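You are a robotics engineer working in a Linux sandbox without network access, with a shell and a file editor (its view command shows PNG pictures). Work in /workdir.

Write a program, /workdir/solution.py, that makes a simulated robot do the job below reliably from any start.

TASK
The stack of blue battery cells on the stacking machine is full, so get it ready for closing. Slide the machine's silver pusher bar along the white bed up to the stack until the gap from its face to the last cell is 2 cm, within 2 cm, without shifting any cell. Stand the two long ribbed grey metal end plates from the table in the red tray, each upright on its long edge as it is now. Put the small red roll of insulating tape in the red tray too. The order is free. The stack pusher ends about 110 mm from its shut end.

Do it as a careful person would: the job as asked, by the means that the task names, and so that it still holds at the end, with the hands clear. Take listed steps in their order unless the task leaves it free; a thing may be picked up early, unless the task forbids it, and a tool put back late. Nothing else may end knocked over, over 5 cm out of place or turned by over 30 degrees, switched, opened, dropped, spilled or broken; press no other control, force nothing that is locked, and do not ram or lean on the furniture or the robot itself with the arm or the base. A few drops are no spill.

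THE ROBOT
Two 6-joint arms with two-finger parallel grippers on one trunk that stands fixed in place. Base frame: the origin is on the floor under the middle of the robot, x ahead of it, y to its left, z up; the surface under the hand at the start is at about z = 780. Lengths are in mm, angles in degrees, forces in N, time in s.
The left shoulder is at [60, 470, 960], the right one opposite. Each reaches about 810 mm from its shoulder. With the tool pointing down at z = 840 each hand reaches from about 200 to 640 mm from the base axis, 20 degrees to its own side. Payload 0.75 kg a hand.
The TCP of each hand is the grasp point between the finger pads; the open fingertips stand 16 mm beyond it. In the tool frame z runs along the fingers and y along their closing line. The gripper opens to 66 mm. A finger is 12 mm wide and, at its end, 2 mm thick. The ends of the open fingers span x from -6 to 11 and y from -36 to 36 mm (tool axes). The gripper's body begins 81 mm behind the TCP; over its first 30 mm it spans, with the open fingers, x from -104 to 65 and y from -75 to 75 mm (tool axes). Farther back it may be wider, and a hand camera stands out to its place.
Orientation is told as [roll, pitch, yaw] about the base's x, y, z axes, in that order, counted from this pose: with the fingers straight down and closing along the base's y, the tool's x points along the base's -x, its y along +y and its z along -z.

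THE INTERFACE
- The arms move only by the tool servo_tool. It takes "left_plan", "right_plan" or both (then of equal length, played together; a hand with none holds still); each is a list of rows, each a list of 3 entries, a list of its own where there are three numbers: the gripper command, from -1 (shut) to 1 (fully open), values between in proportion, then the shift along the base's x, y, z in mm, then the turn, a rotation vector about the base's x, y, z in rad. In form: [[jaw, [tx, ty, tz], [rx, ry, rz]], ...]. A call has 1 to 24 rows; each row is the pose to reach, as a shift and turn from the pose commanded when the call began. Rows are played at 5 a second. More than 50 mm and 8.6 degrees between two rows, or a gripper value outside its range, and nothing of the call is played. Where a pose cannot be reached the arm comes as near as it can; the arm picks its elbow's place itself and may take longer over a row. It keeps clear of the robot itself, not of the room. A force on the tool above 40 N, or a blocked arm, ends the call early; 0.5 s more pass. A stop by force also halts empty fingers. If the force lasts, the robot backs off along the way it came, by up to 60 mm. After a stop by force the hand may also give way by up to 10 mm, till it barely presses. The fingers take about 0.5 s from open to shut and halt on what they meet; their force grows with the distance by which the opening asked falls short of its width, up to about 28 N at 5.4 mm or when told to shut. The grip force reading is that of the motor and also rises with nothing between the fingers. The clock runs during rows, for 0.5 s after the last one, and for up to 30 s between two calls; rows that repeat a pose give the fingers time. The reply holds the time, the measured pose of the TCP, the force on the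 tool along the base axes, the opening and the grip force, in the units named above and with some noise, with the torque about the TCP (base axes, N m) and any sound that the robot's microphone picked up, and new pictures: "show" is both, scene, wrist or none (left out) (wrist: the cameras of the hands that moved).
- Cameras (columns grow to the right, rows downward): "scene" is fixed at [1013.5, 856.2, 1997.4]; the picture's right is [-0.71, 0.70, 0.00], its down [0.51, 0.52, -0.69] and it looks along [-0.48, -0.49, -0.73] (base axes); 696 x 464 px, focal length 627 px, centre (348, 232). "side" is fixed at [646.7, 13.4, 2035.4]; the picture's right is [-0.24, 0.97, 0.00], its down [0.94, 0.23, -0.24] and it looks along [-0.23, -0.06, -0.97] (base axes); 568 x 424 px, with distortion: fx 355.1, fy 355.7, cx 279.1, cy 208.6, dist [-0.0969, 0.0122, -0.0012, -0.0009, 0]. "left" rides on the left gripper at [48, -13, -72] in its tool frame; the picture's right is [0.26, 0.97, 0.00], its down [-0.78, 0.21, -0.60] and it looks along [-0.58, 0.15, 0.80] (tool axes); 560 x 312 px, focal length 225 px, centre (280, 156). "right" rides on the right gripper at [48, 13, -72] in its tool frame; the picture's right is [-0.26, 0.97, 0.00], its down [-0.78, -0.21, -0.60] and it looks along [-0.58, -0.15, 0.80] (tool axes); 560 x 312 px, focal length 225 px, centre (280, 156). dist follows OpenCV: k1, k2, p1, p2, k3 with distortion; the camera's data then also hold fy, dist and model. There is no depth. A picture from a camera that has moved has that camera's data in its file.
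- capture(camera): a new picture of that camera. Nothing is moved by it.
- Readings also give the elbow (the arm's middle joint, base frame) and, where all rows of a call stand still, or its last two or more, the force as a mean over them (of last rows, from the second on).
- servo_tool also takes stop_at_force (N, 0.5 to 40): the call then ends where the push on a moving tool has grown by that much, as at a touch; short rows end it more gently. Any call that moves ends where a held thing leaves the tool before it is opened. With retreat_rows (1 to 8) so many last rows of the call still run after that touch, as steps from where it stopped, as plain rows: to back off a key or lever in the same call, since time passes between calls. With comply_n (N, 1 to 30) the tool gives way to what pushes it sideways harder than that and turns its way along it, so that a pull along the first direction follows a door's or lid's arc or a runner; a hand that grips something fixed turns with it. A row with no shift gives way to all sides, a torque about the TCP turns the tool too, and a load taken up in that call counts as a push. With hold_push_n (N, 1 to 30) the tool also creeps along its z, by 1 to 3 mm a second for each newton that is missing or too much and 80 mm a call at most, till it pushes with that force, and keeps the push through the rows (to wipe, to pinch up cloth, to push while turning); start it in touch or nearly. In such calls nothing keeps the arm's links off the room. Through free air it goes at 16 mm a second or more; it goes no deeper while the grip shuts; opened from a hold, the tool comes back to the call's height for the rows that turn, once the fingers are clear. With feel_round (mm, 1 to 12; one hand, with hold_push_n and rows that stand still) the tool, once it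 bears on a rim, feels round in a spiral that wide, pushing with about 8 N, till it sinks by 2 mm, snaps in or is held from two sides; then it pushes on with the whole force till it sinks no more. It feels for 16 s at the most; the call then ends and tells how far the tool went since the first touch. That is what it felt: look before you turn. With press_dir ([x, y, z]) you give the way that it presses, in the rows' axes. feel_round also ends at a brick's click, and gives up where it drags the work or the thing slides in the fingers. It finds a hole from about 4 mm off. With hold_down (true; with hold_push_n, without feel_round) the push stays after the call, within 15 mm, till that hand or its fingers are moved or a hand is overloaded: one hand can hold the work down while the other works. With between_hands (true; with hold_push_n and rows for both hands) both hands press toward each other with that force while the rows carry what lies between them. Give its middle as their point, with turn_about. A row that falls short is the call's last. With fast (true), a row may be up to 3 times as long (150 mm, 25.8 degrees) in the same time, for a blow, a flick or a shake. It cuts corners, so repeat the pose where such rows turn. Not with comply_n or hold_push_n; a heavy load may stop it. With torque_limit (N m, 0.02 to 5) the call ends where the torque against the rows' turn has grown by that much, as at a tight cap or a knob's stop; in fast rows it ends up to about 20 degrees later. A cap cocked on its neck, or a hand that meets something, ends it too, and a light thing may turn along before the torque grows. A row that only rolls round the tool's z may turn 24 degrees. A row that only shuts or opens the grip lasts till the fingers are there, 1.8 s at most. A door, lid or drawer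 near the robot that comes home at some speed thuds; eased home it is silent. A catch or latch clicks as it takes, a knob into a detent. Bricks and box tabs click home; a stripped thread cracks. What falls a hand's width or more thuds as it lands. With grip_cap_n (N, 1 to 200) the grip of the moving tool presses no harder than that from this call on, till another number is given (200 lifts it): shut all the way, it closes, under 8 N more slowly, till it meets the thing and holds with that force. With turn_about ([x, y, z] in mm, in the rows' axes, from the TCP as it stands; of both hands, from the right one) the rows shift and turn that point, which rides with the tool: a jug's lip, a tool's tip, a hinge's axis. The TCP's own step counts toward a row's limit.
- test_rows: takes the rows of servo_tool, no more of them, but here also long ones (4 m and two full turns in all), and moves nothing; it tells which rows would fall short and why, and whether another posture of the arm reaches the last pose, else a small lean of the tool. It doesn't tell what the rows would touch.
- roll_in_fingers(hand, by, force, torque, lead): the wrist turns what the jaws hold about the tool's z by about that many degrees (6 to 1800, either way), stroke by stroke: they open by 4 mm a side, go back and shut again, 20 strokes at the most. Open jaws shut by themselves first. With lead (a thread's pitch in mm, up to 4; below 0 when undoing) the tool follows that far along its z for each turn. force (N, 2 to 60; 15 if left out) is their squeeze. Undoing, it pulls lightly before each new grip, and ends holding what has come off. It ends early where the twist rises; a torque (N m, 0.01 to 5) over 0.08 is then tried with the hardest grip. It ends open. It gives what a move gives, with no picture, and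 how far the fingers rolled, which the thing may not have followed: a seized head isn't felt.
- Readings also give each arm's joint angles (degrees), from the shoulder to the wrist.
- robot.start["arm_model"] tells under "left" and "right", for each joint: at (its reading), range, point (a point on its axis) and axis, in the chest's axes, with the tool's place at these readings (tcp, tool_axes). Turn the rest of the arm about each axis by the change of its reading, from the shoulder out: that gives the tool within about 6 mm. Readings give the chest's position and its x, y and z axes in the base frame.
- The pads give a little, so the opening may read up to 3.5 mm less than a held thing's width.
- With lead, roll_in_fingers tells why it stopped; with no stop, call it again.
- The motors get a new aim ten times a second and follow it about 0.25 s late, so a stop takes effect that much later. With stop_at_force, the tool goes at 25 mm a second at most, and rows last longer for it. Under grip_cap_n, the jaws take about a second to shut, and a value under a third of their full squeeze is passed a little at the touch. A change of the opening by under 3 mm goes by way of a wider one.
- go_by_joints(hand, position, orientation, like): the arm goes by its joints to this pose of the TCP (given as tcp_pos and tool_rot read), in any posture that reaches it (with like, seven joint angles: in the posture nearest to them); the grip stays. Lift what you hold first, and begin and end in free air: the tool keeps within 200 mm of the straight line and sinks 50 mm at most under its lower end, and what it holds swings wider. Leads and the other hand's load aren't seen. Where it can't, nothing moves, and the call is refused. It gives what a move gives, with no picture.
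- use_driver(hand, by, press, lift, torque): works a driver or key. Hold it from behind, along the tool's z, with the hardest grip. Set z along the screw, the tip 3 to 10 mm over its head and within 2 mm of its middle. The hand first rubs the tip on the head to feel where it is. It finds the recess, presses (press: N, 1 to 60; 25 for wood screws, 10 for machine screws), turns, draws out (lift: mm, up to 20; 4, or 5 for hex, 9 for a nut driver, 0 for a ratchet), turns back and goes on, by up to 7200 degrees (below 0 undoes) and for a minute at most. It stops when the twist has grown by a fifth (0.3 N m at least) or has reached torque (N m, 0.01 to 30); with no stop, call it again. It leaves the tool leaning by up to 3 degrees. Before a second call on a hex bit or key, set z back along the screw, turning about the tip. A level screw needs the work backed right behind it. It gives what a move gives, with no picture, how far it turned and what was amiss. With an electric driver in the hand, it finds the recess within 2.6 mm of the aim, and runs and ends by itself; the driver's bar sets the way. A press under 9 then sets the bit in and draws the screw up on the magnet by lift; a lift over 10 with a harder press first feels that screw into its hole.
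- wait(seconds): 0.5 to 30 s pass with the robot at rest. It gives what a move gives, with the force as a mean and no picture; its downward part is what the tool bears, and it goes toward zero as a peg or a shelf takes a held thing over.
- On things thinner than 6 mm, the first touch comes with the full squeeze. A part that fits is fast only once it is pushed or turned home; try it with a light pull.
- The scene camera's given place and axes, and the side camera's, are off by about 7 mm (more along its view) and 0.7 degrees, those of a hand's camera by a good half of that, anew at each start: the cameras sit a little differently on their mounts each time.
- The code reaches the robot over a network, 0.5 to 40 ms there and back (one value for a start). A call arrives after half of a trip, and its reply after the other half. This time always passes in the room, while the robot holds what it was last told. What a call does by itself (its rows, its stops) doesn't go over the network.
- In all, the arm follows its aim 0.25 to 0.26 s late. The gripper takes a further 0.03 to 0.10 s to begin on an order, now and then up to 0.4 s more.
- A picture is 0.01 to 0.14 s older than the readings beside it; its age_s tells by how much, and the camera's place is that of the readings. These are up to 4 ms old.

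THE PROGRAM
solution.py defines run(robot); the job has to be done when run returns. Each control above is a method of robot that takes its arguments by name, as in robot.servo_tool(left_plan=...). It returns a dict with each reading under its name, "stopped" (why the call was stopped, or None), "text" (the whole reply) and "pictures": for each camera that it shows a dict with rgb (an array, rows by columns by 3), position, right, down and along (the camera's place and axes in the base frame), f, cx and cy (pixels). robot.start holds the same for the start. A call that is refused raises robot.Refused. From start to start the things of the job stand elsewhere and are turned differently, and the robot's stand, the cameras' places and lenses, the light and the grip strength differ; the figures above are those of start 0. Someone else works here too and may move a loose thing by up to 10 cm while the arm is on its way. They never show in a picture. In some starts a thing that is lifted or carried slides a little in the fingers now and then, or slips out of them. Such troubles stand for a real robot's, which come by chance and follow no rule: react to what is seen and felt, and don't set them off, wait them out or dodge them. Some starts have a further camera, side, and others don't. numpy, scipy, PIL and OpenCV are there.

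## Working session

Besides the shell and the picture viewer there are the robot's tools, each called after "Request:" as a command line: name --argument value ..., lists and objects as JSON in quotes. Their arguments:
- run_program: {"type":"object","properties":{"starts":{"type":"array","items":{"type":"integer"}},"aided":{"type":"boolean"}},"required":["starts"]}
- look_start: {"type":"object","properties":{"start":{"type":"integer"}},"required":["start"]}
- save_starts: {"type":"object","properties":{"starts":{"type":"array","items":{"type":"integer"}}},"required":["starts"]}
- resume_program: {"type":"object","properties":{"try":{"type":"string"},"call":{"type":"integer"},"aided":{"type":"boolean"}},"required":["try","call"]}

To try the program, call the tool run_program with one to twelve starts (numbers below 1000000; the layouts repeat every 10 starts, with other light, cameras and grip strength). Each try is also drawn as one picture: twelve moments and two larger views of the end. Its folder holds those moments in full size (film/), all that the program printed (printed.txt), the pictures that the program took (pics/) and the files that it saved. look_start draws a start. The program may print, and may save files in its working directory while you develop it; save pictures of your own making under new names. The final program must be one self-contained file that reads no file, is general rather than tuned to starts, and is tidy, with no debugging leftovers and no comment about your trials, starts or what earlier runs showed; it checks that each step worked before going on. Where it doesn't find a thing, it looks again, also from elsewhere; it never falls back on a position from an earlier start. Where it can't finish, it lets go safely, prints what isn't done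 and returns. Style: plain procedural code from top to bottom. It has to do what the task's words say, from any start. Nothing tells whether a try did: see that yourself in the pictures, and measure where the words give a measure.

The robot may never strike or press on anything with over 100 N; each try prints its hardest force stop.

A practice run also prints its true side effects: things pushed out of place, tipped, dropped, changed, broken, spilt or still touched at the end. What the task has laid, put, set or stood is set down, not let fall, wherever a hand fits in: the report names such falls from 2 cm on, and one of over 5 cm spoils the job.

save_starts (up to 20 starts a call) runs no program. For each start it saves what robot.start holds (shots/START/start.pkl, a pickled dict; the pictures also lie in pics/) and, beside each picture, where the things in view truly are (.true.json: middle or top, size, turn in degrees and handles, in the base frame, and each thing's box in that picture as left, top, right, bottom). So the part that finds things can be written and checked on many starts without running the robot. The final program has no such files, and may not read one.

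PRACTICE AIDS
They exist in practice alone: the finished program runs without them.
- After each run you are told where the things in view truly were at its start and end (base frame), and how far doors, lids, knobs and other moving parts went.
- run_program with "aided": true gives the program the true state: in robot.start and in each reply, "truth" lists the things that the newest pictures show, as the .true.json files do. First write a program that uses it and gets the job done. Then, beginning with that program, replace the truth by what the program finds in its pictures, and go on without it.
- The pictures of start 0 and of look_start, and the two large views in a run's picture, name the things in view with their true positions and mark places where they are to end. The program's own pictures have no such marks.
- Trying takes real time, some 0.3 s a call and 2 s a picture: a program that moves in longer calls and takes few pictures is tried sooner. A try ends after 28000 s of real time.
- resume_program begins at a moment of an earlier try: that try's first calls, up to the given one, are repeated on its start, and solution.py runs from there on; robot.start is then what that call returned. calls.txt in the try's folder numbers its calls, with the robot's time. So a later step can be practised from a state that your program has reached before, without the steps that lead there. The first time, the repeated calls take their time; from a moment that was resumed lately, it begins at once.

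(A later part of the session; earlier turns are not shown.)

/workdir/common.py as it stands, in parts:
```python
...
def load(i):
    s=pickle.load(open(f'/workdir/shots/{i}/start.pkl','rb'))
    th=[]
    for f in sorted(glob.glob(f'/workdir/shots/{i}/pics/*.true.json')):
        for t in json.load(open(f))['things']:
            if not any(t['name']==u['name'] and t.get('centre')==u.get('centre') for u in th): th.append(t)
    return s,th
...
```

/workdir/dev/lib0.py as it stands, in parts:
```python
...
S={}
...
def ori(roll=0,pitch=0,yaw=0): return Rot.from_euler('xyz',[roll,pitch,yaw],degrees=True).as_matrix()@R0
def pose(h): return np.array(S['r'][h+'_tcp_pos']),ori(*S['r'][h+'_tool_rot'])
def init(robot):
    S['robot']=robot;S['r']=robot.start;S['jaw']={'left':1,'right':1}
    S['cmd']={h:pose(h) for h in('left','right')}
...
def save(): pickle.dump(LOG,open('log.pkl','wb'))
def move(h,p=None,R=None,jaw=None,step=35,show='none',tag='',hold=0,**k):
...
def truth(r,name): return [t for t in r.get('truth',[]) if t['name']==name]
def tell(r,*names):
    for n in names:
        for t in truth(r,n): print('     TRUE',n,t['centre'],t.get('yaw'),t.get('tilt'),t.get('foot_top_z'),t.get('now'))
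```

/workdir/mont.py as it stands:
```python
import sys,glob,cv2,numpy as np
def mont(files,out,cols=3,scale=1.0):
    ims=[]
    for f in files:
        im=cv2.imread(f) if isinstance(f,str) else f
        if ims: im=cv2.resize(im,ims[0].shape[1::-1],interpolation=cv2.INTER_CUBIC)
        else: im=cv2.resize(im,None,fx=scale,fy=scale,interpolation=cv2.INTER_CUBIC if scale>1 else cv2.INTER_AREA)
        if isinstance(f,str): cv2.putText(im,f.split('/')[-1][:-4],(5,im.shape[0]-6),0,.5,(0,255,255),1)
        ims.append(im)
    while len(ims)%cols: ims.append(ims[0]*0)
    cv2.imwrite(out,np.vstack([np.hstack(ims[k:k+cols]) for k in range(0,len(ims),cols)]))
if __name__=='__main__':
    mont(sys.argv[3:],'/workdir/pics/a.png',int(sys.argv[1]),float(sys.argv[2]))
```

View /workdir/pics/a.png

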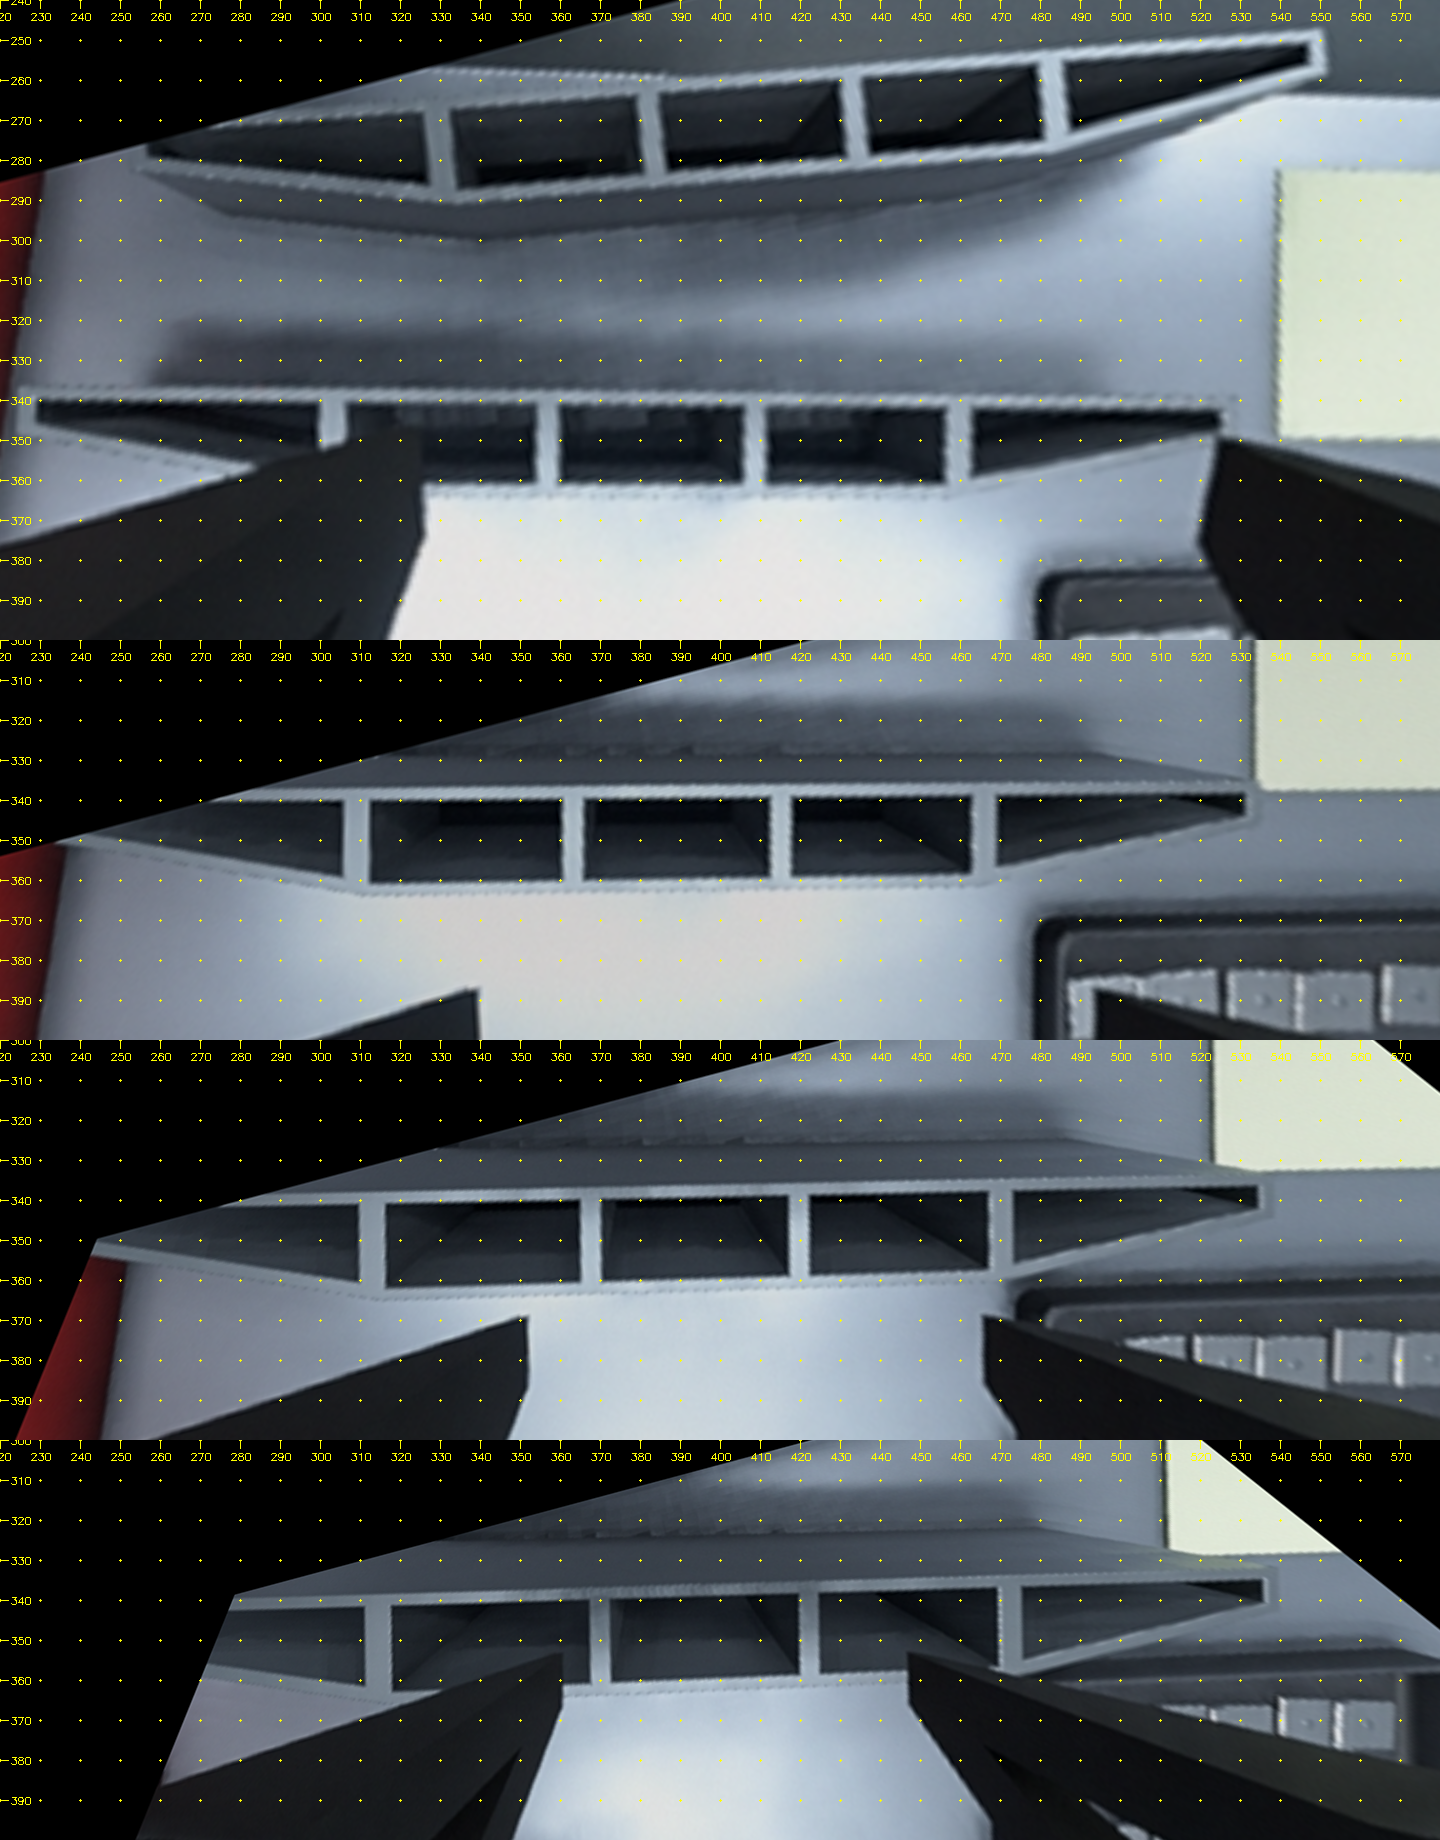

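View /workdir/pics/b.png

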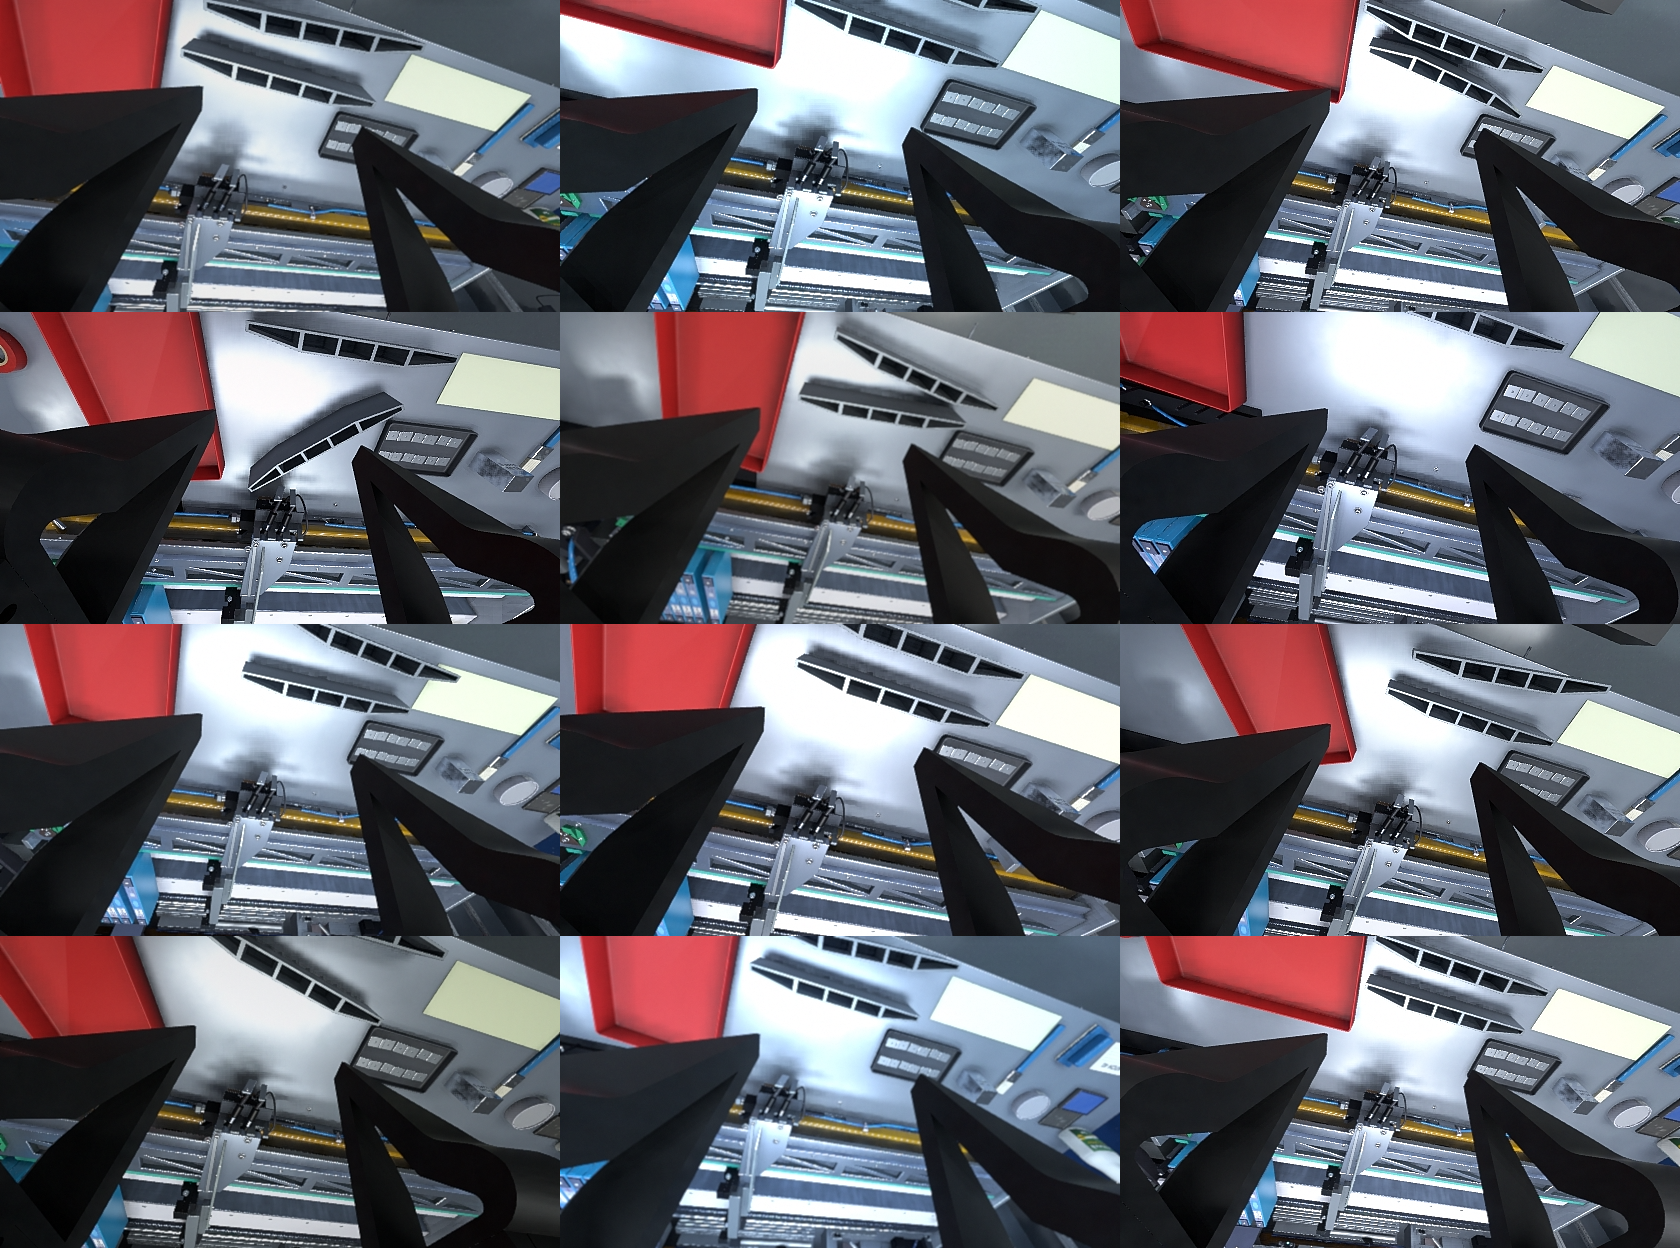

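```bash
cd /workdir; cat dev/lib0.py > solution.py; cat >> solution.py <<'E'
def run(robot):
    init(robot)
    try: go(robot)
    finally: save()
def mv(h,p,R=None,**k):
    "closed loop in xy"
    e=S['cmd'][h][0]-pose(h)[0]; e[2]=0
    return move(h,np.array(p,float)+e,R,**k)
def go(robot):
    L='left';H='right';PL='ribbed end plate';TP='insulating tape'
    pls=sorted(truth(robot.start,PL),key=lambda t:-t['centre'][0]); tray=truth(robot.start,'reject tray')[0]
    tc=np.array(tray['centre']); ty=(tray['yaw']+130)%180-130
    v=np.array([-np.sin(np.radians(ty)),np.cos(np.radians(ty)),0])
    if v@([60,470,0]-tc)<0:v=-v
    tp=np.array(truth(robot.start,TP)[0]['centre'])
    a=45; g=tp+23.5*np.array([-np.sin(np.radians(a)),np.cos(np.radians(a)),0])*-1
    move(H,[g[0],g[1],1000],ori(0,20,a),show='wrist',tag='tape')
    move(H,[g[0],g[1],900],ori(0,20,a),show='wrist',tag='tape')
    move(H,jaw=.4,show='wrist',tag='jaw')
    move(H,jaw=-.3,show='wrist',tag='jaw')
    mv(H,[g[0],g[1],840],ori(0,0,a),jaw=.1,show='wrist',tag='tape')
    mv(H,[g[0],g[1],820],show='wrist',tag='tape',step=8)
    mv(H,[g[0],g[1],785],show='wrist',tag='tape',step=4,stop_at_force=6)
    r=move(H,S['cmd'][H][0]+[0,0,3],jaw=-1,show='wrist',tag='shut',hold=4);tell(r,TP)
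    r=move(H,[g[0],g[1],880],show='wrist',tag='lift');tell(r,TP)
    q=tc-55*v+(g-tp)
    r=move(H,[q[0],q[1],880],show='wrist',tag='over');tell(r,TP)
    r=mv(H,[q[0],q[1],850],show='wrist',tag='over');tell(r,TP)
    r=mv(H,[q[0],q[1],790],show='wrist',tag='set',step=5,stop_at_force=6);tell(r,TP)
    move(H,jaw=-.1,tag='open',hold=2)
    r=move(H,[q[0],q[1],900],show='wrist',tag='up');tell(r,TP)
    move(H,[300,-400,1100],ori(0,0,0),jaw=1,tag='park')
    move(L,[tc[0]-40,tc[1]+60,1080],ori(0,20,-45),show='both',tag='tray')
    for pl,lane in zip(pls,(12,68)):
        c=np.array(pl['centre']); yaw=(pl['yaw']+90)%180-180
        move(L,[c[0],c[1],1050],ori(0,20,yaw),jaw=1,show='wrist',tag='above')
        mv(L,[c[0],c[1],950],ori(0,0,yaw),show='wrist',tag='above')
        mv(L,[c[0],c[1],885],show='wrist',tag='above',jaw=.3)
        mv(L,[c[0],c[1],835],show='wrist',tag='down',step=5,stop_at_force=10)
        r=move(L,jaw=-1,show='wrist',tag='shut');tell(r,PL)
        r=move(L,[c[0],c[1],870],show='wrist',tag='lift',step=10);tell(r,PL)
        r=move(L,[c[0],c[1],945],show='wrist',tag='lift',step=20);tell(r,PL)
        q=tc+lane*v
        r=move(L,[350,250,945],ori(0,0,(ty+yaw)/2),tag='via',step=20)
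        r=move(L,[q[0],q[1],945],ori(0,0,ty),show='both',tag='over tray',step=20);tell(r,PL,'reject tray')
        r=mv(L,[q[0],q[1],905],show='both',tag='over tray',step=10);tell(r,PL)
        r=mv(L,[q[0],q[1],825],show='both',tag='set',step=5,stop_at_force=8);tell(r,PL)
        r=move(L,jaw=.2,show='wrist',tag='open');tell(r,PL)
        r=move(L,S['cmd'][L][0]+[0,0,90],show='wrist',tag='up');tell(r,PL)
    move(L,[tc[0]-40,tc[1]+60,1080],ori(0,20,-45),jaw=1,show='both',tag='tray')
    hd=np.array(truth(robot.start,'stack pusher')[0]['handles'][0])
    move(L,[450,200,1100],ori(0,-10,0),show='wrist',tag='pusher')
    move(L,[580,hd[1]-130,1070],ori(0,-30,0),show='wrist',tag='pusher')
    move(L,[620,hd[1]-70,1050],ori(0,-35,0),show='wrist',tag='pusher')
    move(L,[650,hd[1],1030],ori(0,-45,0),show='wrist',tag='pusher')
    mv(L,[675,hd[1],990],show='wrist',tag='pusher')
    mv(L,[678,hd[1],955],show='both',tag='pusher',step=5,stop_at_force=15)
    r=move(L,jaw=-1,show='wrist',tag='shut',grip_cap_n=10,hold=2);tell(r,'stack pusher')
    for k in range(4):
        r=move(L,S['cmd'][L][0]+[0,-32,0],show='wrist',tag='push',step=6);tell(r,'stack pusher')
    r=move(L,jaw=.3,show='wrist',tag='open');tell(r,'stack pusher')
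    move(L,S['cmd'][L][0]+[-40,0,60],show='wrist',tag='up')
    move(L,[580,hd[1]-130,1070],ori(0,-30,0),jaw=1,show='both',tag='pusher')
    r=move(L,[550,hd[1]-210,1040],ori(0,-35,0),show='wrist',tag='pusher');tell(r,'stack pusher')
    print(truth(r,'battery cell'))
E
```

```text
(no output)
```

Request:
run_program --starts '[0,2,9]' --aided true

```text
start 0: the program ran to its end; ended at 93 s after 58 calls; force stops 1, the hardest at 40 N; side effects: end plate tipped; tape tipped; tape was dropped, not set down; insulating tape was let fall 6 cm into its place; picture: runs/003_start0/film.png
truly, at the start (base frame, mm): stack pusher middle [788.0, 301.0, 899.0], slid to -150.0 (shut 90.0, open -500.0); ribbed end plate middle [274.0, 424.0, 816.0], turned 6.0 degrees; reject tray middle [395.0, 106.0, 805.0], turned 172.0 degrees; ribbed end plate middle [353.0, 400.0, 816.0], turned 0.0 degrees; insulating tape middle [390.0, -147.0, 789.0], turned 17.0 degrees; busbar middle [425.0, 563.0, 787.0], turned -87.0 degrees; stack press button middle [560.0, -485.0, 832.0], slid to -0.0 (shut 0.0, open 5.0); pusher back button middle [560.0, -430.0, 832.0], slid to -0.0 (shut 0.0, open 5.0); cell call button middle [560.0, -540.0, 832.0], slid to -0.0 (shut 0.0, open 5.0); busbar middle [473.0, 563.0, 787.0], turned -91.0 degrees; clamp switch middle [560.0, -608.0, 838.0], turned to -45.0 degrees (shut -45.0, open 45.0); busbar middle [425.0, 619.0, 787.0], turned -93.0 degrees
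truly, at the end (base frame, mm): stack pusher middle [788.0, 204.0, 899.0], slid to -52.6 (shut 90.0, open -500.0); ribbed end plate middle [407.0, 176.0, 846.0], turned 82.0 degrees; reject tray middle [395.0, 108.0, 805.0], turned 172.0 degrees; ribbed end plate middle [409.0, 167.0, 797.0], turned -96.0 degrees; insulating tape middle [391.0, 94.0, 793.0], turned -33.0 degrees; pusher back button middle [560.0, -430.0, 832.0], slid to -0.0 (shut 0.0, open 5.0); stack press button middle [560.0, -485.0, 832.0], slid to -0.0 (shut 0.0, open 5.0); cell call button middle [560.0, -540.0, 832.0], slid to -0.0 (shut 0.0, open 5.0); clamp switch middle [560.0, -608.0, 838.0], turned to -45.0 degrees (shut -45.0, open 45.0); battery cell middle [951.0, 67.0, 921.0], turned 180.0 degrees; battery cell middle [950.0, 23.0, 921.0], turned 180.0 degrees; battery cell middle [951.0, -4.0, 921.0], turned 180.0 degrees; battery cell middle [951.0, -32.0, 921.0], turned 180.0 degrees
truly, parts that move: stack pusher slides from 90 (shut) to -500 (open) mm: -150 at the start, -150 to -52.6 on the way, -52.6 at the end; stack press button slides from 0 (shut) to 5 (open) mm: -0 at the start, -0 to -0 on the way, -0 at the end; pusher back button slides from 0 (shut) to 5 (open) mm: -0 at the start, -0 to -0 on the way, -0 at the end; cell call button slides from 0 (shut) to 5 (open) mm: -0 at the start, -0 to -0 on the way, -0 at the end; clamp switch turns from -45 (shut) to 45 (open) degrees: -45 at the start, -45 to -45 on the way, -45 at the end; hold-down clamp slides from 0 (shut) to 10 (open) mm: -0 at the start, -0 to -0 on the way, -0 at the end
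, 0.16] open 65.7 0.1 
49 shut ->[677.5 312.1 955. ] t 81.8 p [678.5, 314.5, 955.6] rot [-0.7, -45.0, 1.1] F [-3.7, 2.1, 3.8] T [-0.25, 0.07, 0.09] open 5.3 12.0 
     TRUE stack pusher [788.0, 301.0, 899.0] None None None -149.8
50 push ->[677.5 280.1 955. ] t 83.5 p [681.6, 308.7, 954.2] rot [0.9, -44.4, 1.7] F [-28.9, 20.9, 0.5] T [-0.26, -0.19, -0.09] open 5.6 11.8 
     TRUE stack pusher [788.0, 296.0, 899.0] None None None -145.2
51 push ->[677.5 248.1 955. ] t 85.2 p [684.5, 277.4, 953.1] rot [1.2, -44.3, 1.5] F [-25.8, 21.9, -0.3] T [-0.19, -0.07, -0.06] open 5.6 11.6 
     TRUE stack pusher [788.0, 265.0, 899.0] None None None -114.0
52 push ->[677.5 216.1 955. ] t 87.0 p [684.4, 244.8, 952.4] rot [1.3, -44.4, 1.3] F [-27.8, 24.0, -0.5] T [-0.23, -0.11, -0.13] open 5.6 11.4 
     TRUE stack pusher [788.0, 233.0, 899.0] None None None -81.8
53 push ->[677.5 184.1 955. ] t 88.7 p [685.8, 215.4, 952.1] rot [1.5, -44.2, 1.1] F [21.2, -13.6, 6.4] T [0.12, 0.27, 0.08] open 5.8 12.3 stopped in row 6 (left hand): the force on the tool passed its limit at 40 N (the readings are from after the stop); the commanded pose is now the measured one
     TRUE stack pusher [788.0, 204.0, 899.0] None None None -52.6
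54 open ->[685.8 215.4 952.1] t 89.7 p [685.7, 217.8, 949.6] rot [1.7, -43.9, 1.1] F [15.7, -10.2, 2.6] T [0.25, 0.21, 0.17] open 42.8 0.0 
     TRUE stack pusher [788.0, 204.0, 899.0] None None None -52.6
55 up ->[ 645.8  215.4 1012.1] t 90.8 p [650.2, 217.5, 1001.3] rot [2.3, -43.4, 0.6] F [22.0, -12.4, 2.3] T [-0.12, -0.16, -0.14] open 42.8 0.1 
56 pusher ->[ 580.  179. 1070.] t 91.9 p [582.5, 183.7, 1077.3] rot [0.1, -30.7, 0.4] F [-19.5, 13.3, -10.7] T [0.03, -0.16, 0.05] open 65.7 0.2 
57 pusher ->[ 550.   99. 1040.] t 93.1 p [550.6, 102.9, 1054.7] rot [-0.9, -35.7, 0.8] F [4.1, -2.9, 7.0] T [0.1, 0.28, 0.09] open 65.7 0.1 
     TRUE stack pusher [788.0, 204.0, 899.0] None None None -52.6
[{'name': 'battery cell', 'centre': [951.0, 67.0, 921.0], 'size': [300.0, 26.0, 95.0], 'yaw': 180.0, 'tilt': 0, 'foot_top_z': [874.0, 969.0]}, {'name': 'battery cell', 'centre': [950.0, 23.0, 921.0], 'size': [300.0, 26.0, 95.0], 'yaw': 180.0, 'tilt': 0, 'foot_top_z': [874.0, 969.0]}, {'name': 'battery cell', 'centre': [951.0, -4.0, 921.0], 'size': [300.0, 26.0, 95.0], 'yaw': 180.0, 'tilt': 0, 'foot_top_z': [874.0, 969.0]}, {'name': 'battery cell', 'centre': [951.0, -32.0, 921.0], 'size': [300.0, 26.0, 95.0], 'yaw': 180.0, 'tilt': 0, 'foot_top_z': [874.0, 969.0]}]

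start 2: the program ran to its end; ended at 98 s after 58 calls; force stops 1, the hardest at 40 N; side effects: tape was dropped, not set down; insulating tape was let fall 8 cm into its place; picture: runs/003_start2/film.png
truly, at the start (base frame, mm): stack pusher middle [788.0, 301.0, 899.0], slid to -150.0 (shut 90.0, open -500.0); ribbed end plate middle [283.0, 400.0, 816.0], turned 0.0 degrees; reject tray middle [345.0, 70.0, 805.0], turned -90.0 degrees; ribbed end plate middle [336.0, 416.0, 816.0], turned 174.0 degrees; insulating tape middle [355.0, -207.0, 789.0], turned 117.0 degrees; stack press button middle [560.0, -485.0, 832.0], slid to -0.0 (shut 0.0, open 5.0); pusher back button middle [560.0, -430.0, 832.0], slid to -0.0 (shut 0.0, open 5.0); cell call button middle [560.0, -540.0, 832.0], slid to -0.0 (shut 0.0, open 5.0); clamp switch middle [560.0, -608.0, 838.0], turned to -45.0 degrees (shut -45.0, open 45.0)
truly, at the end (base frame, mm): stack pusher middle [788.0, 227.0, 899.0], slid to -75.7 (shut 90.0, open -500.0); ribbed end plate middle [276.0, 67.0, 820.0], turned 1.0 degrees; reject tray middle [345.0, 70.0, 805.0], turned -90.0 degrees; ribbed end plate middle [330.0, 68.0, 820.0], turned -179.0 degrees; insulating tape middle [391.0, 28.0, 793.0], turned 121.0 degrees; pusher back button middle [560.0, -430.0, 832.0], slid to -0.0 (shut 0.0, open 5.0); stack press button middle [560.0, -485.0, 832.0], slid to -0.0 (shut 0.0, open 5.0); cell call button middle [560.0, -540.0, 832.0], slid to -0.0 (shut 0.0, open 5.0); clamp switch middle [560.0, -608.0, 838.0], turned to -45.0 degrees (shut -45.0, open 45.0); battery cell middle [951.0, 67.0, 921.0], turned 180.0 degrees; battery cell middle [950.0, 23.0, 921.0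], turned 180.0 degrees; battery cell middle [951.0, -4.0, 921.0], turned 180.0 degrees; main switch middle [325.0, -807.0, 852.0], turned to 0.0 degrees (shut -90.0, open 0.0); battery cell middle [951.0, -32.0, 921.0], turned 180.0 degrees
truly, parts that move: stack pusher slides from 90 (shut) to -500 (open) mm: -150 at the start, -150 to -75.7 on the way, -75.7 at the end; stack press button slides from 0 (shut) to 5 (open) mm: -0 at the start, -0 to -0 on the way, -0 at the end; pusher back button slides from 0 (shut) to 5 (open) mm: -0 at the start, -0 to -0 on the way, -0 at the end; cell call button slides from 0 (shut) to 5 (open) mm: -0 at the start, -0 to -0 on the way, -0 at the end; clamp switch turns from -45 (shut) to 45 (open) degrees: -45 at the start, -45 to -45 on the way, -45 at the end; main switch turns from -90 (shut) to 0 (open) degrees: 0 at the start, 0 to 0 on the way, 0 at the end
44, 0.19] open 65.8 0.0 
49 shut ->[680.3 313.9 955. ] t 86.6 p [680.3, 311.9, 954.8] rot [1.1, -44.7, -0.4] F [0.0, 0.1, 4.8] T [0.1, 0.4, 0.03] open 5.5 9.7 
     TRUE stack pusher [788.0, 301.0, 899.0] None None None -149.9
50 push ->[680.3 281.9 955. ] t 88.3 p [683.4, 308.8, 954.0] rot [2.9, -43.8, 0.3] F [-30.3, 22.0, -0.4] T [-0.15, -0.22, -0.33] open 5.6 12.3 
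     TRUE stack pusher [788.0, 298.0, 899.0] None None None -147.3
51 push ->[680.3 249.9 955. ] t 90.1 p [685.2, 280.6, 953.4] rot [2.8, -44.2, 0.6] F [-28.5, 23.0, 0.2] T [-0.14, -0.22, -0.28] open 5.4 10.2 
     TRUE stack pusher [788.0, 270.0, 899.0] None None None -119.0
52 push ->[680.3 217.9 955. ] t 91.8 p [687.8, 247.6, 952.6] rot [2.9, -44.2, 0.5] F [-28.4, 24.9, -0.5] T [-0.15, -0.19, -0.27] open 5.4 9.3 
     TRUE stack pusher [788.0, 237.0, 899.0] None None None -85.9
53 push ->[680.3 185.9 955. ] t 92.8 p [688.2, 237.3, 952.5] rot [3.6, -44.1, -0.2] F [20.2, -12.8, 5.5] T [0.25, 0.25, 0.04] open 5.9 9.8 stopped in row 3 (left hand): the force on the tool passed its limit at 40 N (the readings are from after the stop); the commanded pose is now the measured one
     TRUE stack pusher [788.0, 227.0, 899.0] None None None -75.7
54 open ->[688.2 237.3 952.5] t 94.6 p [688.4, 237.8, 953.4] rot [4.0, -44.3, -0.6] F [11.2, -5.6, 4.3] T [0.11, 0.37, 0.22] open 42.8 0.0 
     TRUE stack pusher [788.0, 227.0, 899.0] None None None -75.7
55 up ->[ 648.2  237.3 1012.5] t 95.7 p [653.0, 243.7, 1001.2] rot [3.3, -43.6, 0.6] F [22.0, -10.6, 2.1] T [-0.12, -0.31, -0.19] open 42.8 0.0 
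56 pusher ->[ 580.  179. 1070.] t 97.0 p [584.1, 186.3, 1078.3] rot [-0.6, -30.8, 1.1] F [-22.1, 15.3, -11.5] T [-0.05, -0.23, -0.03] open 65.7 0.0 
57 pusher ->[ 550.   99. 1040.] t 98.1 p [551.6, 106.4, 1050.8] rot [-0.8, -35.4, 1.3] F [-6.3, 4.5, 0.2] T [0.21, 0.39, 0.09] open 65.7 0.1 
     TRUE stack pusher [788.0, 227.0, 899.0] None None None -75.7
[{'name': 'battery cell', 'centre': [951.0, 67.0, 921.0], 'size': [300.0, 26.0, 95.0], 'yaw': 180.0, 'tilt': 0, 'foot_top_z': [874.0, 969.0]}, {'name': 'battery cell', 'centre': [950.0, 23.0, 921.0], 'size': [300.0, 26.0, 95.0], 'yaw': 180.0, 'tilt': 0, 'foot_top_z': [874.0, 969.0]}, {'name': 'battery cell', 'centre': [951.0, -4.0, 921.0], 'size': [300.0, 26.0, 95.0], 'yaw': 180.0, 'tilt': 0, 'foot_top_z': [874.0, 969.0]}, {'name': 'battery cell', 'centre': [951.0, -32.0, 921.0], 'size': [300.0, 26.0, 95.0], 'yaw': 180.0, 'tilt': 0, 'foot_top_z': [874.0, 969.0]}]

start 9: the program ran to its end; ended at 97 s after 58 calls; force stops 1, the hardest at 40 N; side effects: end plate tipped; end plate was dropped, not set down; ribbed end plate was let fall 5 cm into its place; insulating tape was let fall 3 cm into its place; picture: runs/003_start9/film.png
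truly, at the start (base frame, mm): stack pusher middle [788.0, 301.0, 899.0], slid to -150.0 (shut 90.0, open -500.0); ribbed end plate middle [274.0, 387.0, 816.0], turned -177.0 degrees; reject tray middle [404.0, 22.0, 805.0], turned 19.0 degrees; ribbed end plate middle [354.0, 354.0, 816.0], turned -11.0 degrees; insulating tape middle [367.0, -217.0, 789.0], turned 77.0 degrees; busbar middle [425.0, 563.0, 787.0], turned -87.0 degrees; busbar middle [473.0, 563.0, 787.0], turned -91.0 degrees; busbar middle [425.0, 619.0, 787.0], turned -93.0 degrees
truly, at the end (base frame, mm): stack pusher middle [788.0, 308.0, 899.0], slid to -157.0 (shut 90.0, open -500.0); ribbed end plate middle [384.0, 85.0, 846.0], turned -70.0 degrees; reject tray middle [403.0, 25.0, 805.0], turned 20.0 degrees; ribbed end plate middle [398.0, 65.0, 797.0], turned -64.0 degrees; insulating tape middle [419.0, -29.0, 793.0], turned 81.0 degrees; pusher back button middle [560.0, -430.0, 832.0], slid to -0.0 (shut 0.0, open 5.0); stack press button middle [560.0, -485.0, 832.0], slid to -0.0 (shut 0.0, open 5.0); cell call button middle [560.0, -540.0, 832.0], slid to -0.0 (shut 0.0, open 5.0); battery cell middle [951.0, 67.0, 921.0], turned 180.0 degrees; battery cell middle [950.0, 23.0, 921.0], turned 180.0 degrees; battery cell middle [950.0, -5.0, 921.0], turned 180.0 degrees; clamp switch middle [560.0, -608.0, 838.0], turned to -45.0 degrees (shut -45.0, open 45.0); battery cell middle [951.0, -32.0, 921.0], turned 180.0 degrees; battery cell middle [950.0, -59.0, 921.0], turned 0.0 degrees
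truly, parts that move: stack pusher slides from 90 (shut) to -500 (open) mm: -150 at the start, -157 to -150 on the way, -157 at the end; pusher back button slides from 0 (shut) to 5 (open) mm: -0 at the start, -0 to -0 on the way, -0 at the end; stack press button slides from 0 (shut) to 5 (open) mm: -0 at the start, -0 to -0 on the way, -0 at the end; cell call button slides from 0 (shut) to 5 (open) mm: -0 at the start, -0 to -0 on the way, -0 at the end; hold-down clamp slides from 0 (shut) to 10 (open) mm: -0 at the start, -0 to -0 on the way, -0 at the end; clamp switch turns from -45 (shut) to 45 (open) degrees: -45 at the start, -45 to -45 on the way, -45 at the end
tool got
49 shut ->[671.1 290.6 986.3] t 84.4 p [670.4, 291.1, 984.9] rot [-37.7, -46.9, 37.0] F [-2.4, 0.8, -1.5] T [-0.08, -0.24, -0.16] open 0.0 13.2 
     TRUE stack pusher [788.0, 308.0, 899.0] None None None -157.0
50 push ->[671.1 258.6 986.3] t 86.1 p [668.6, 261.2, 992.6] rot [-38.4, -47.2, 37.5] F [-14.2, 7.8, 0.5] T [-0.27, -0.18, -0.18] open 0.0 13.2 
     TRUE stack pusher [788.0, 308.0, 899.0] None None None -157.0
51 push ->[671.1 226.6 986.3] t 87.9 p [669.5, 229.3, 991.8] rot [-38.3, -47.2, 37.4] F [-14.8, 10.1, 0.4] T [-0.25, -0.15, -0.23] open 0.0 13.5 
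     TRUE stack pusher [788.0, 308.0, 899.0] None None None -157.0
52 push ->[671.1 194.6 986.3] t 89.6 p [669.3, 196.7, 991.2] rot [-38.3, -47.2, 37.3] F [-15.5, 11.2, 0.2] T [-0.27, -0.16, -0.25] open 0.0 12.8 
     TRUE stack pusher [788.0, 308.0, 899.0] None None None -157.0
53 push ->[671.1 162.6 986.3] t 91.3 p [670.6, 165.0, 991.3] rot [-38.3, -47.3, 37.5] F [-16.9, 12.3, -0.7] T [-0.11, -0.27, -0.23] open 0.0 13.5 
     TRUE stack pusher [788.0, 308.0, 899.0] None None None -157.0
54 open ->[671.1 162.6 986.3] t 93.1 p [670.9, 165.0, 991.5] rot [-38.5, -47.2, 37.8] F [-0.6, 1.9, 0.3] T [-0.17, -0.01, -0.06] open 42.3 0.0 
     TRUE stack pusher [788.0, 308.0, 899.0] None None None -157.0
55 up ->[ 631.1  162.6 1046.3] t 94.2 p [635.3, 161.8, 1030.3] rot [-36.4, -47.0, 36.0] F [17.7, -11.5, -1.2] T [-0.1, -0.27, -0.23] open 42.3 0.0 
56 pusher ->[ 580.  178. 1070.] t 95.8 p [581.6, 179.2, 1077.6] rot [-0.6, -30.5, 0.8] F [-20.8, 15.7, -10.5] T [-0.06, -0.25, 0.0] open 66.2 0.2 
57 pusher ->[ 550.   98. 1040.] t 96.9 p [549.7, 99.7, 1046.0] rot [-0.3, -34.9, 0.3] F [-11.3, 10.5, -2.6] T [0.2, 0.36, 0.11] open 66.2 0.1 
     TRUE stack pusher [788.0, 308.0, 899.0] None None None -157.0
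[{'name': 'battery cell', 'centre': [951.0, 67.0, 921.0], 'size': [300.0, 26.0, 95.0], 'yaw': 180.0, 'tilt': 0, 'foot_top_z': [874.0, 969.0]}, {'name': 'battery cell', 'centre': [950.0, 23.0, 921.0], 'size': [300.0, 26.0, 95.0], 'yaw': 180.0, 'tilt': 0, 'foot_top_z': [874.0, 969.0]}, {'name': 'battery cell', 'centre': [950.0, -5.0, 921.0], 'size': [300.0, 26.0, 95.0], 'yaw': 180.0, 'tilt': 0, 'foot_top_z': [874.0, 969.0]}, {'name': 'battery cell', 'centre': [951.0, -32.0, 921.0], 'size': [300.0, 26.0, 95.0], 'yaw': 180.0, 'tilt': 0, 'foot_top_z': [874.0, 969.0]}, {'name': 'battery cell', 'centre': [950.0, -59.0, 921.0], 'size': [300.0, 26.0, 95.0], 'yaw': 0.0, 'tilt': 0, 'foot_top_z': [874.0, 969.0]}]
```

```bash
cd /workdir; python3 - <<'E'
import pickle
for s,idx in ((0,[6,7,10,11,12,19,25,26,27,28,37,38]),(9,[6,11,19,24,25,26,27,28,38,45,46,47,48]),(2,[6,11,19,26,38])):
    L=pickle.load(open(f'runs/003_start{s}/log.pkl','rb'));print('start',s)
    for k in idx:
        tag,h,r=L[k]
        nm='insulating tape' if h=='right' else 'ribbed end plate'
        t=[t for t in r.get('truth',[]) if t['name']==nm]
        t=sorted(t,key=lambda t:sum((a-b)**2 for a,b in zip(t['centre'],r[h+'_tcp_pos'])))[:1]
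        print(k,tag,r[h+'_tcp_pos'],r[h+'_tool_rot'],'F',r[h+'_wrist_force'],r[h+'_opening'],(r['stopped'] or '')[:17],[(u['centre'],u['tilt']) for u in t])
E
```

```text
start 0
6 tape ->[ 410.3 -162.9  785. ] [409.1, -162.4, 796.7] [0.0, -0.4, 45.4] F [4.2, 2.6, -0.5] 36.1 stopped in row 9  [([390.0, -147.0, 789.0], 0)]
7 shut ->[ 409.1 -162.4  799.7] [406.2, -164.6, 796.9] [0.1, 0.7, 45.1] F [-1.3, -0.8, -0.1] 13.9  [([388.0, -147.0, 791.0], 2)]
10 over ->[402.8  57.6 850. ] [404.0, 13.0, 878.5] [-0.1, 0.2, 44.9] F [-3.3, -5.2, 3.7] 13.6  [([385.0, 30.0, 871.0], 1)]
11 set ->[402.8  79.6 790. ] [402.6, 13.4, 873.4] [0.0, 0.6, 44.9] F [1.5, 2.6, -2.1] 13.6 stopped in row 2  [([383.0, 31.0, 866.0], 1)]
12 open ->[402.6  13.4 873.4] [402.2, 11.5, 870.8] [-0.2, 1.2, 44.8] F [5.8, 8.1, -1.4] 29.7  [([392.0, 92.0, 793.0], 180)]
19 down ->[352.7 399.3 835. ] [352.6, 400.0, 838.9] [-0.4, -0.5, -89.6] F [3.4, 0.4, 6.1] 43.0  [([353.0, 400.0, 816.0], 0)]
25 over tray ->[399.8 113.4 905. ] [397.8, 115.0, 901.6] [0.1, 0.3, -8.0] F [1.9, -2.5, 2.4] 25.7  [([403.0, 117.0, 875.0], 4)]
26 set ->[398.7 116.2 825. ] [397.9, 118.1, 866.8] [0.1, 0.2, -8.0] F [-7.0, 8.1, -4.8] 25.7 stopped in row 11 [([402.0, 120.0, 840.0], 3)]
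27 open ->[397.9 118.1 866.8] [396.9, 118.8, 866.9] [0.4, 0.4, -7.9] F [-4.2, 6.5, -1.6] 39.7  [([402.0, 125.0, 838.0], 4)]
28 up ->[397.9 118.1 956.8] [397.7, 116.8, 942.5] [1.5, 1.7, -8.0] F [-0.9, 1.2, -7.7] 39.6  [([409.0, 167.0, 797.0], 90)]
37 over tray ->[404.5 173.3 945. ] [402.2, 175.2, 945.4] [0.4, 0.8, -8.2] F [-12.9, 11.8, -9.4] 25.6  [([406.0, 179.0, 916.0], 5)]
38 over tray ->[406.7 171.5 905. ] [407.1, 169.1, 910.2] [0.1, 0.4, -8.1] F [1.3, -0.9, 2.0] 25.6  [([411.0, 172.0, 880.0], 4)]
start 9
6 tape ->[ 386.2 -232.4  785. ] [385.1, -233.3, 796.6] [1.1, -0.4, 45.0] F [3.2, 4.5, 10.4] 35.9  [([367.0, -217.0, 789.0], 0)]
11 set ->[443.2 -40.3 790. ] [438.5, -44.3, 844.5] [1.3, 0.6, 45.0] F [-7.6, -7.8, -3.6] 13.8 stopped in row 4  [([419.0, -31.0, 838.0], 3)]
19 down ->[358.6 294.1 835. ] [354.0, 353.1, 847.9] [-2.8, -4.9, -90.2] F [2.7, 0.1, 6.3] 43.1  [([354.0, 354.0, 816.0], 0)]
24 over tray ->[400.1  33.3 945. ] [394.4, 95.1, 944.2] [-1.3, -4.5, 29.7] F [-12.8, 16.7, -8.5] 25.5  [([407.0, 102.0, 901.0], 2)]
25 over tray ->[405.8 -28.4 905. ] [399.4, 34.1, 904.8] [-1.2, -4.5, 29.9] F [-15.7, 22.4, -6.8] 25.5  [([412.0, 41.0, 861.0], 2)]
26 set ->[406.5 -29.2 825. ] [398.9, 33.5, 897.2] [-0.8, -4.5, 29.8] F [-13.6, 18.8, -7.4] 25.5 stopped in row 4  [([413.0, 41.0, 854.0], 5)]
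27 open ->[398.9  33.5 897.2] [398.9, 33.0, 898.3] [-1.0, -4.6, 29.8] F [-8.1, 12.7, -4.9] 39.9  [([398.0, 65.0, 797.0], 90)]
28 up ->[398.9  33.5 987.2] [400.8, 31.7, 996.5] [-2.0, -4.7, 30.1] F [-15.7, 22.8, -8.1] 39.9  [([398.0, 65.0, 797.0], 90)]
38 over tray ->[383.1  86.  905. ] [383.8, 82.4, 914.1] [-1.1, 0.1, 19.0] F [1.4, -1.1, 1.4] 25.9  [([386.0, 84.0, 877.0], 2)]
45 pusher ->[ 620.  238. 1050.] [628.2, 237.8, 1002.1] [-23.0, -36.5, 31.0] F [10.1, -5.8, 4.0] 65.7  [([384.0, 85.0, 846.0], 0)]
46 pusher ->[ 650.  308. 1030.] [649.3, 279.3, 980.3] [-32.0, -43.7, 35.0] F [4.1, -16.6, 5.7] 64.1  [([384.0, 85.0, 846.0], 0)]
47 pusher ->[675.7 336.7 990. ] [667.8, 289.7, 986.0] [-36.3, -46.4, 36.3] F [3.5, -0.1, 0.5] 65.5 stopped in row 2  [([384.0, 85.0, 846.0], 0)]
48 pusher ->[678. 308. 955.] [671.1, 290.6, 986.3] [-38.0, -47.3, 36.9] F [-0.8, 1.7, -2.1] 64.8 stopped in row 7  [([384.0, 85.0, 846.0], 0)]
start 2
6 tape ->[ 376.5 -220.8  785. ] [374.9, -222.5, 800.2] [-0.3, -0.1, 45.1] F [1.7, -0.1, -2.7] 36.2 stopped in row 7  [([355.0, -207.0, 789.0], 0)]
11 set ->[425.3 141.5 790. ] [411.2, 11.2, 877.4] [-0.5, -0.6, 45.1] F [-6.3, -7.4, -1.7] 13.1 stopped in row 3  [([390.0, 26.0, 868.0], 2)]
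19 down ->[337.8 413.4 835. ] [337.1, 414.4, 838.9] [-0.3, -0.6, -96.1] F [4.6, 0.5, 6.8] 43.2  [([336.0, 416.0, 816.0], 0)]
26 set ->[334.4  65.6 825. ] [332.2, 68.0, 842.3] [-0.9, 0.0, -90.1] F [-2.8, 4.2, -2.4] 25.7 stopped in row 16 [([331.0, 67.0, 820.0], 0)]
38 over tray ->[276.5  67.3 905. ] [277.1, 67.9, 909.7] [-0.2, 0.1, -90.1] F [2.0, -2.8, 2.2] 25.7  [([276.0, 66.0, 880.0], 0)]
```

```bash
cd /workdir; cat >> common.py <<'E'
def runlog(name): return pickle.load(open(f'/workdir/runs/{name}/log.pkl','rb'))
E
python3 - <<'E'
from common import *
from mont import mont
L=runlog('003_start2');ims=[]
for k in (1,5,7,16,17,18,22,25,28,42,43,44,45,47,57):
    tag,h,r=L[k]; im=r['pictures'][h]['rgb'][:,:,::-1].copy(); cv2.putText(im,f'{k} {tag[:9]} {r[h+"_tcp_pos"]}',(5,305),0,.5,(0,255,255));ims.append(im)
mont(ims,'pics/a.png',3,1)
E
```

```text
(no output)
```

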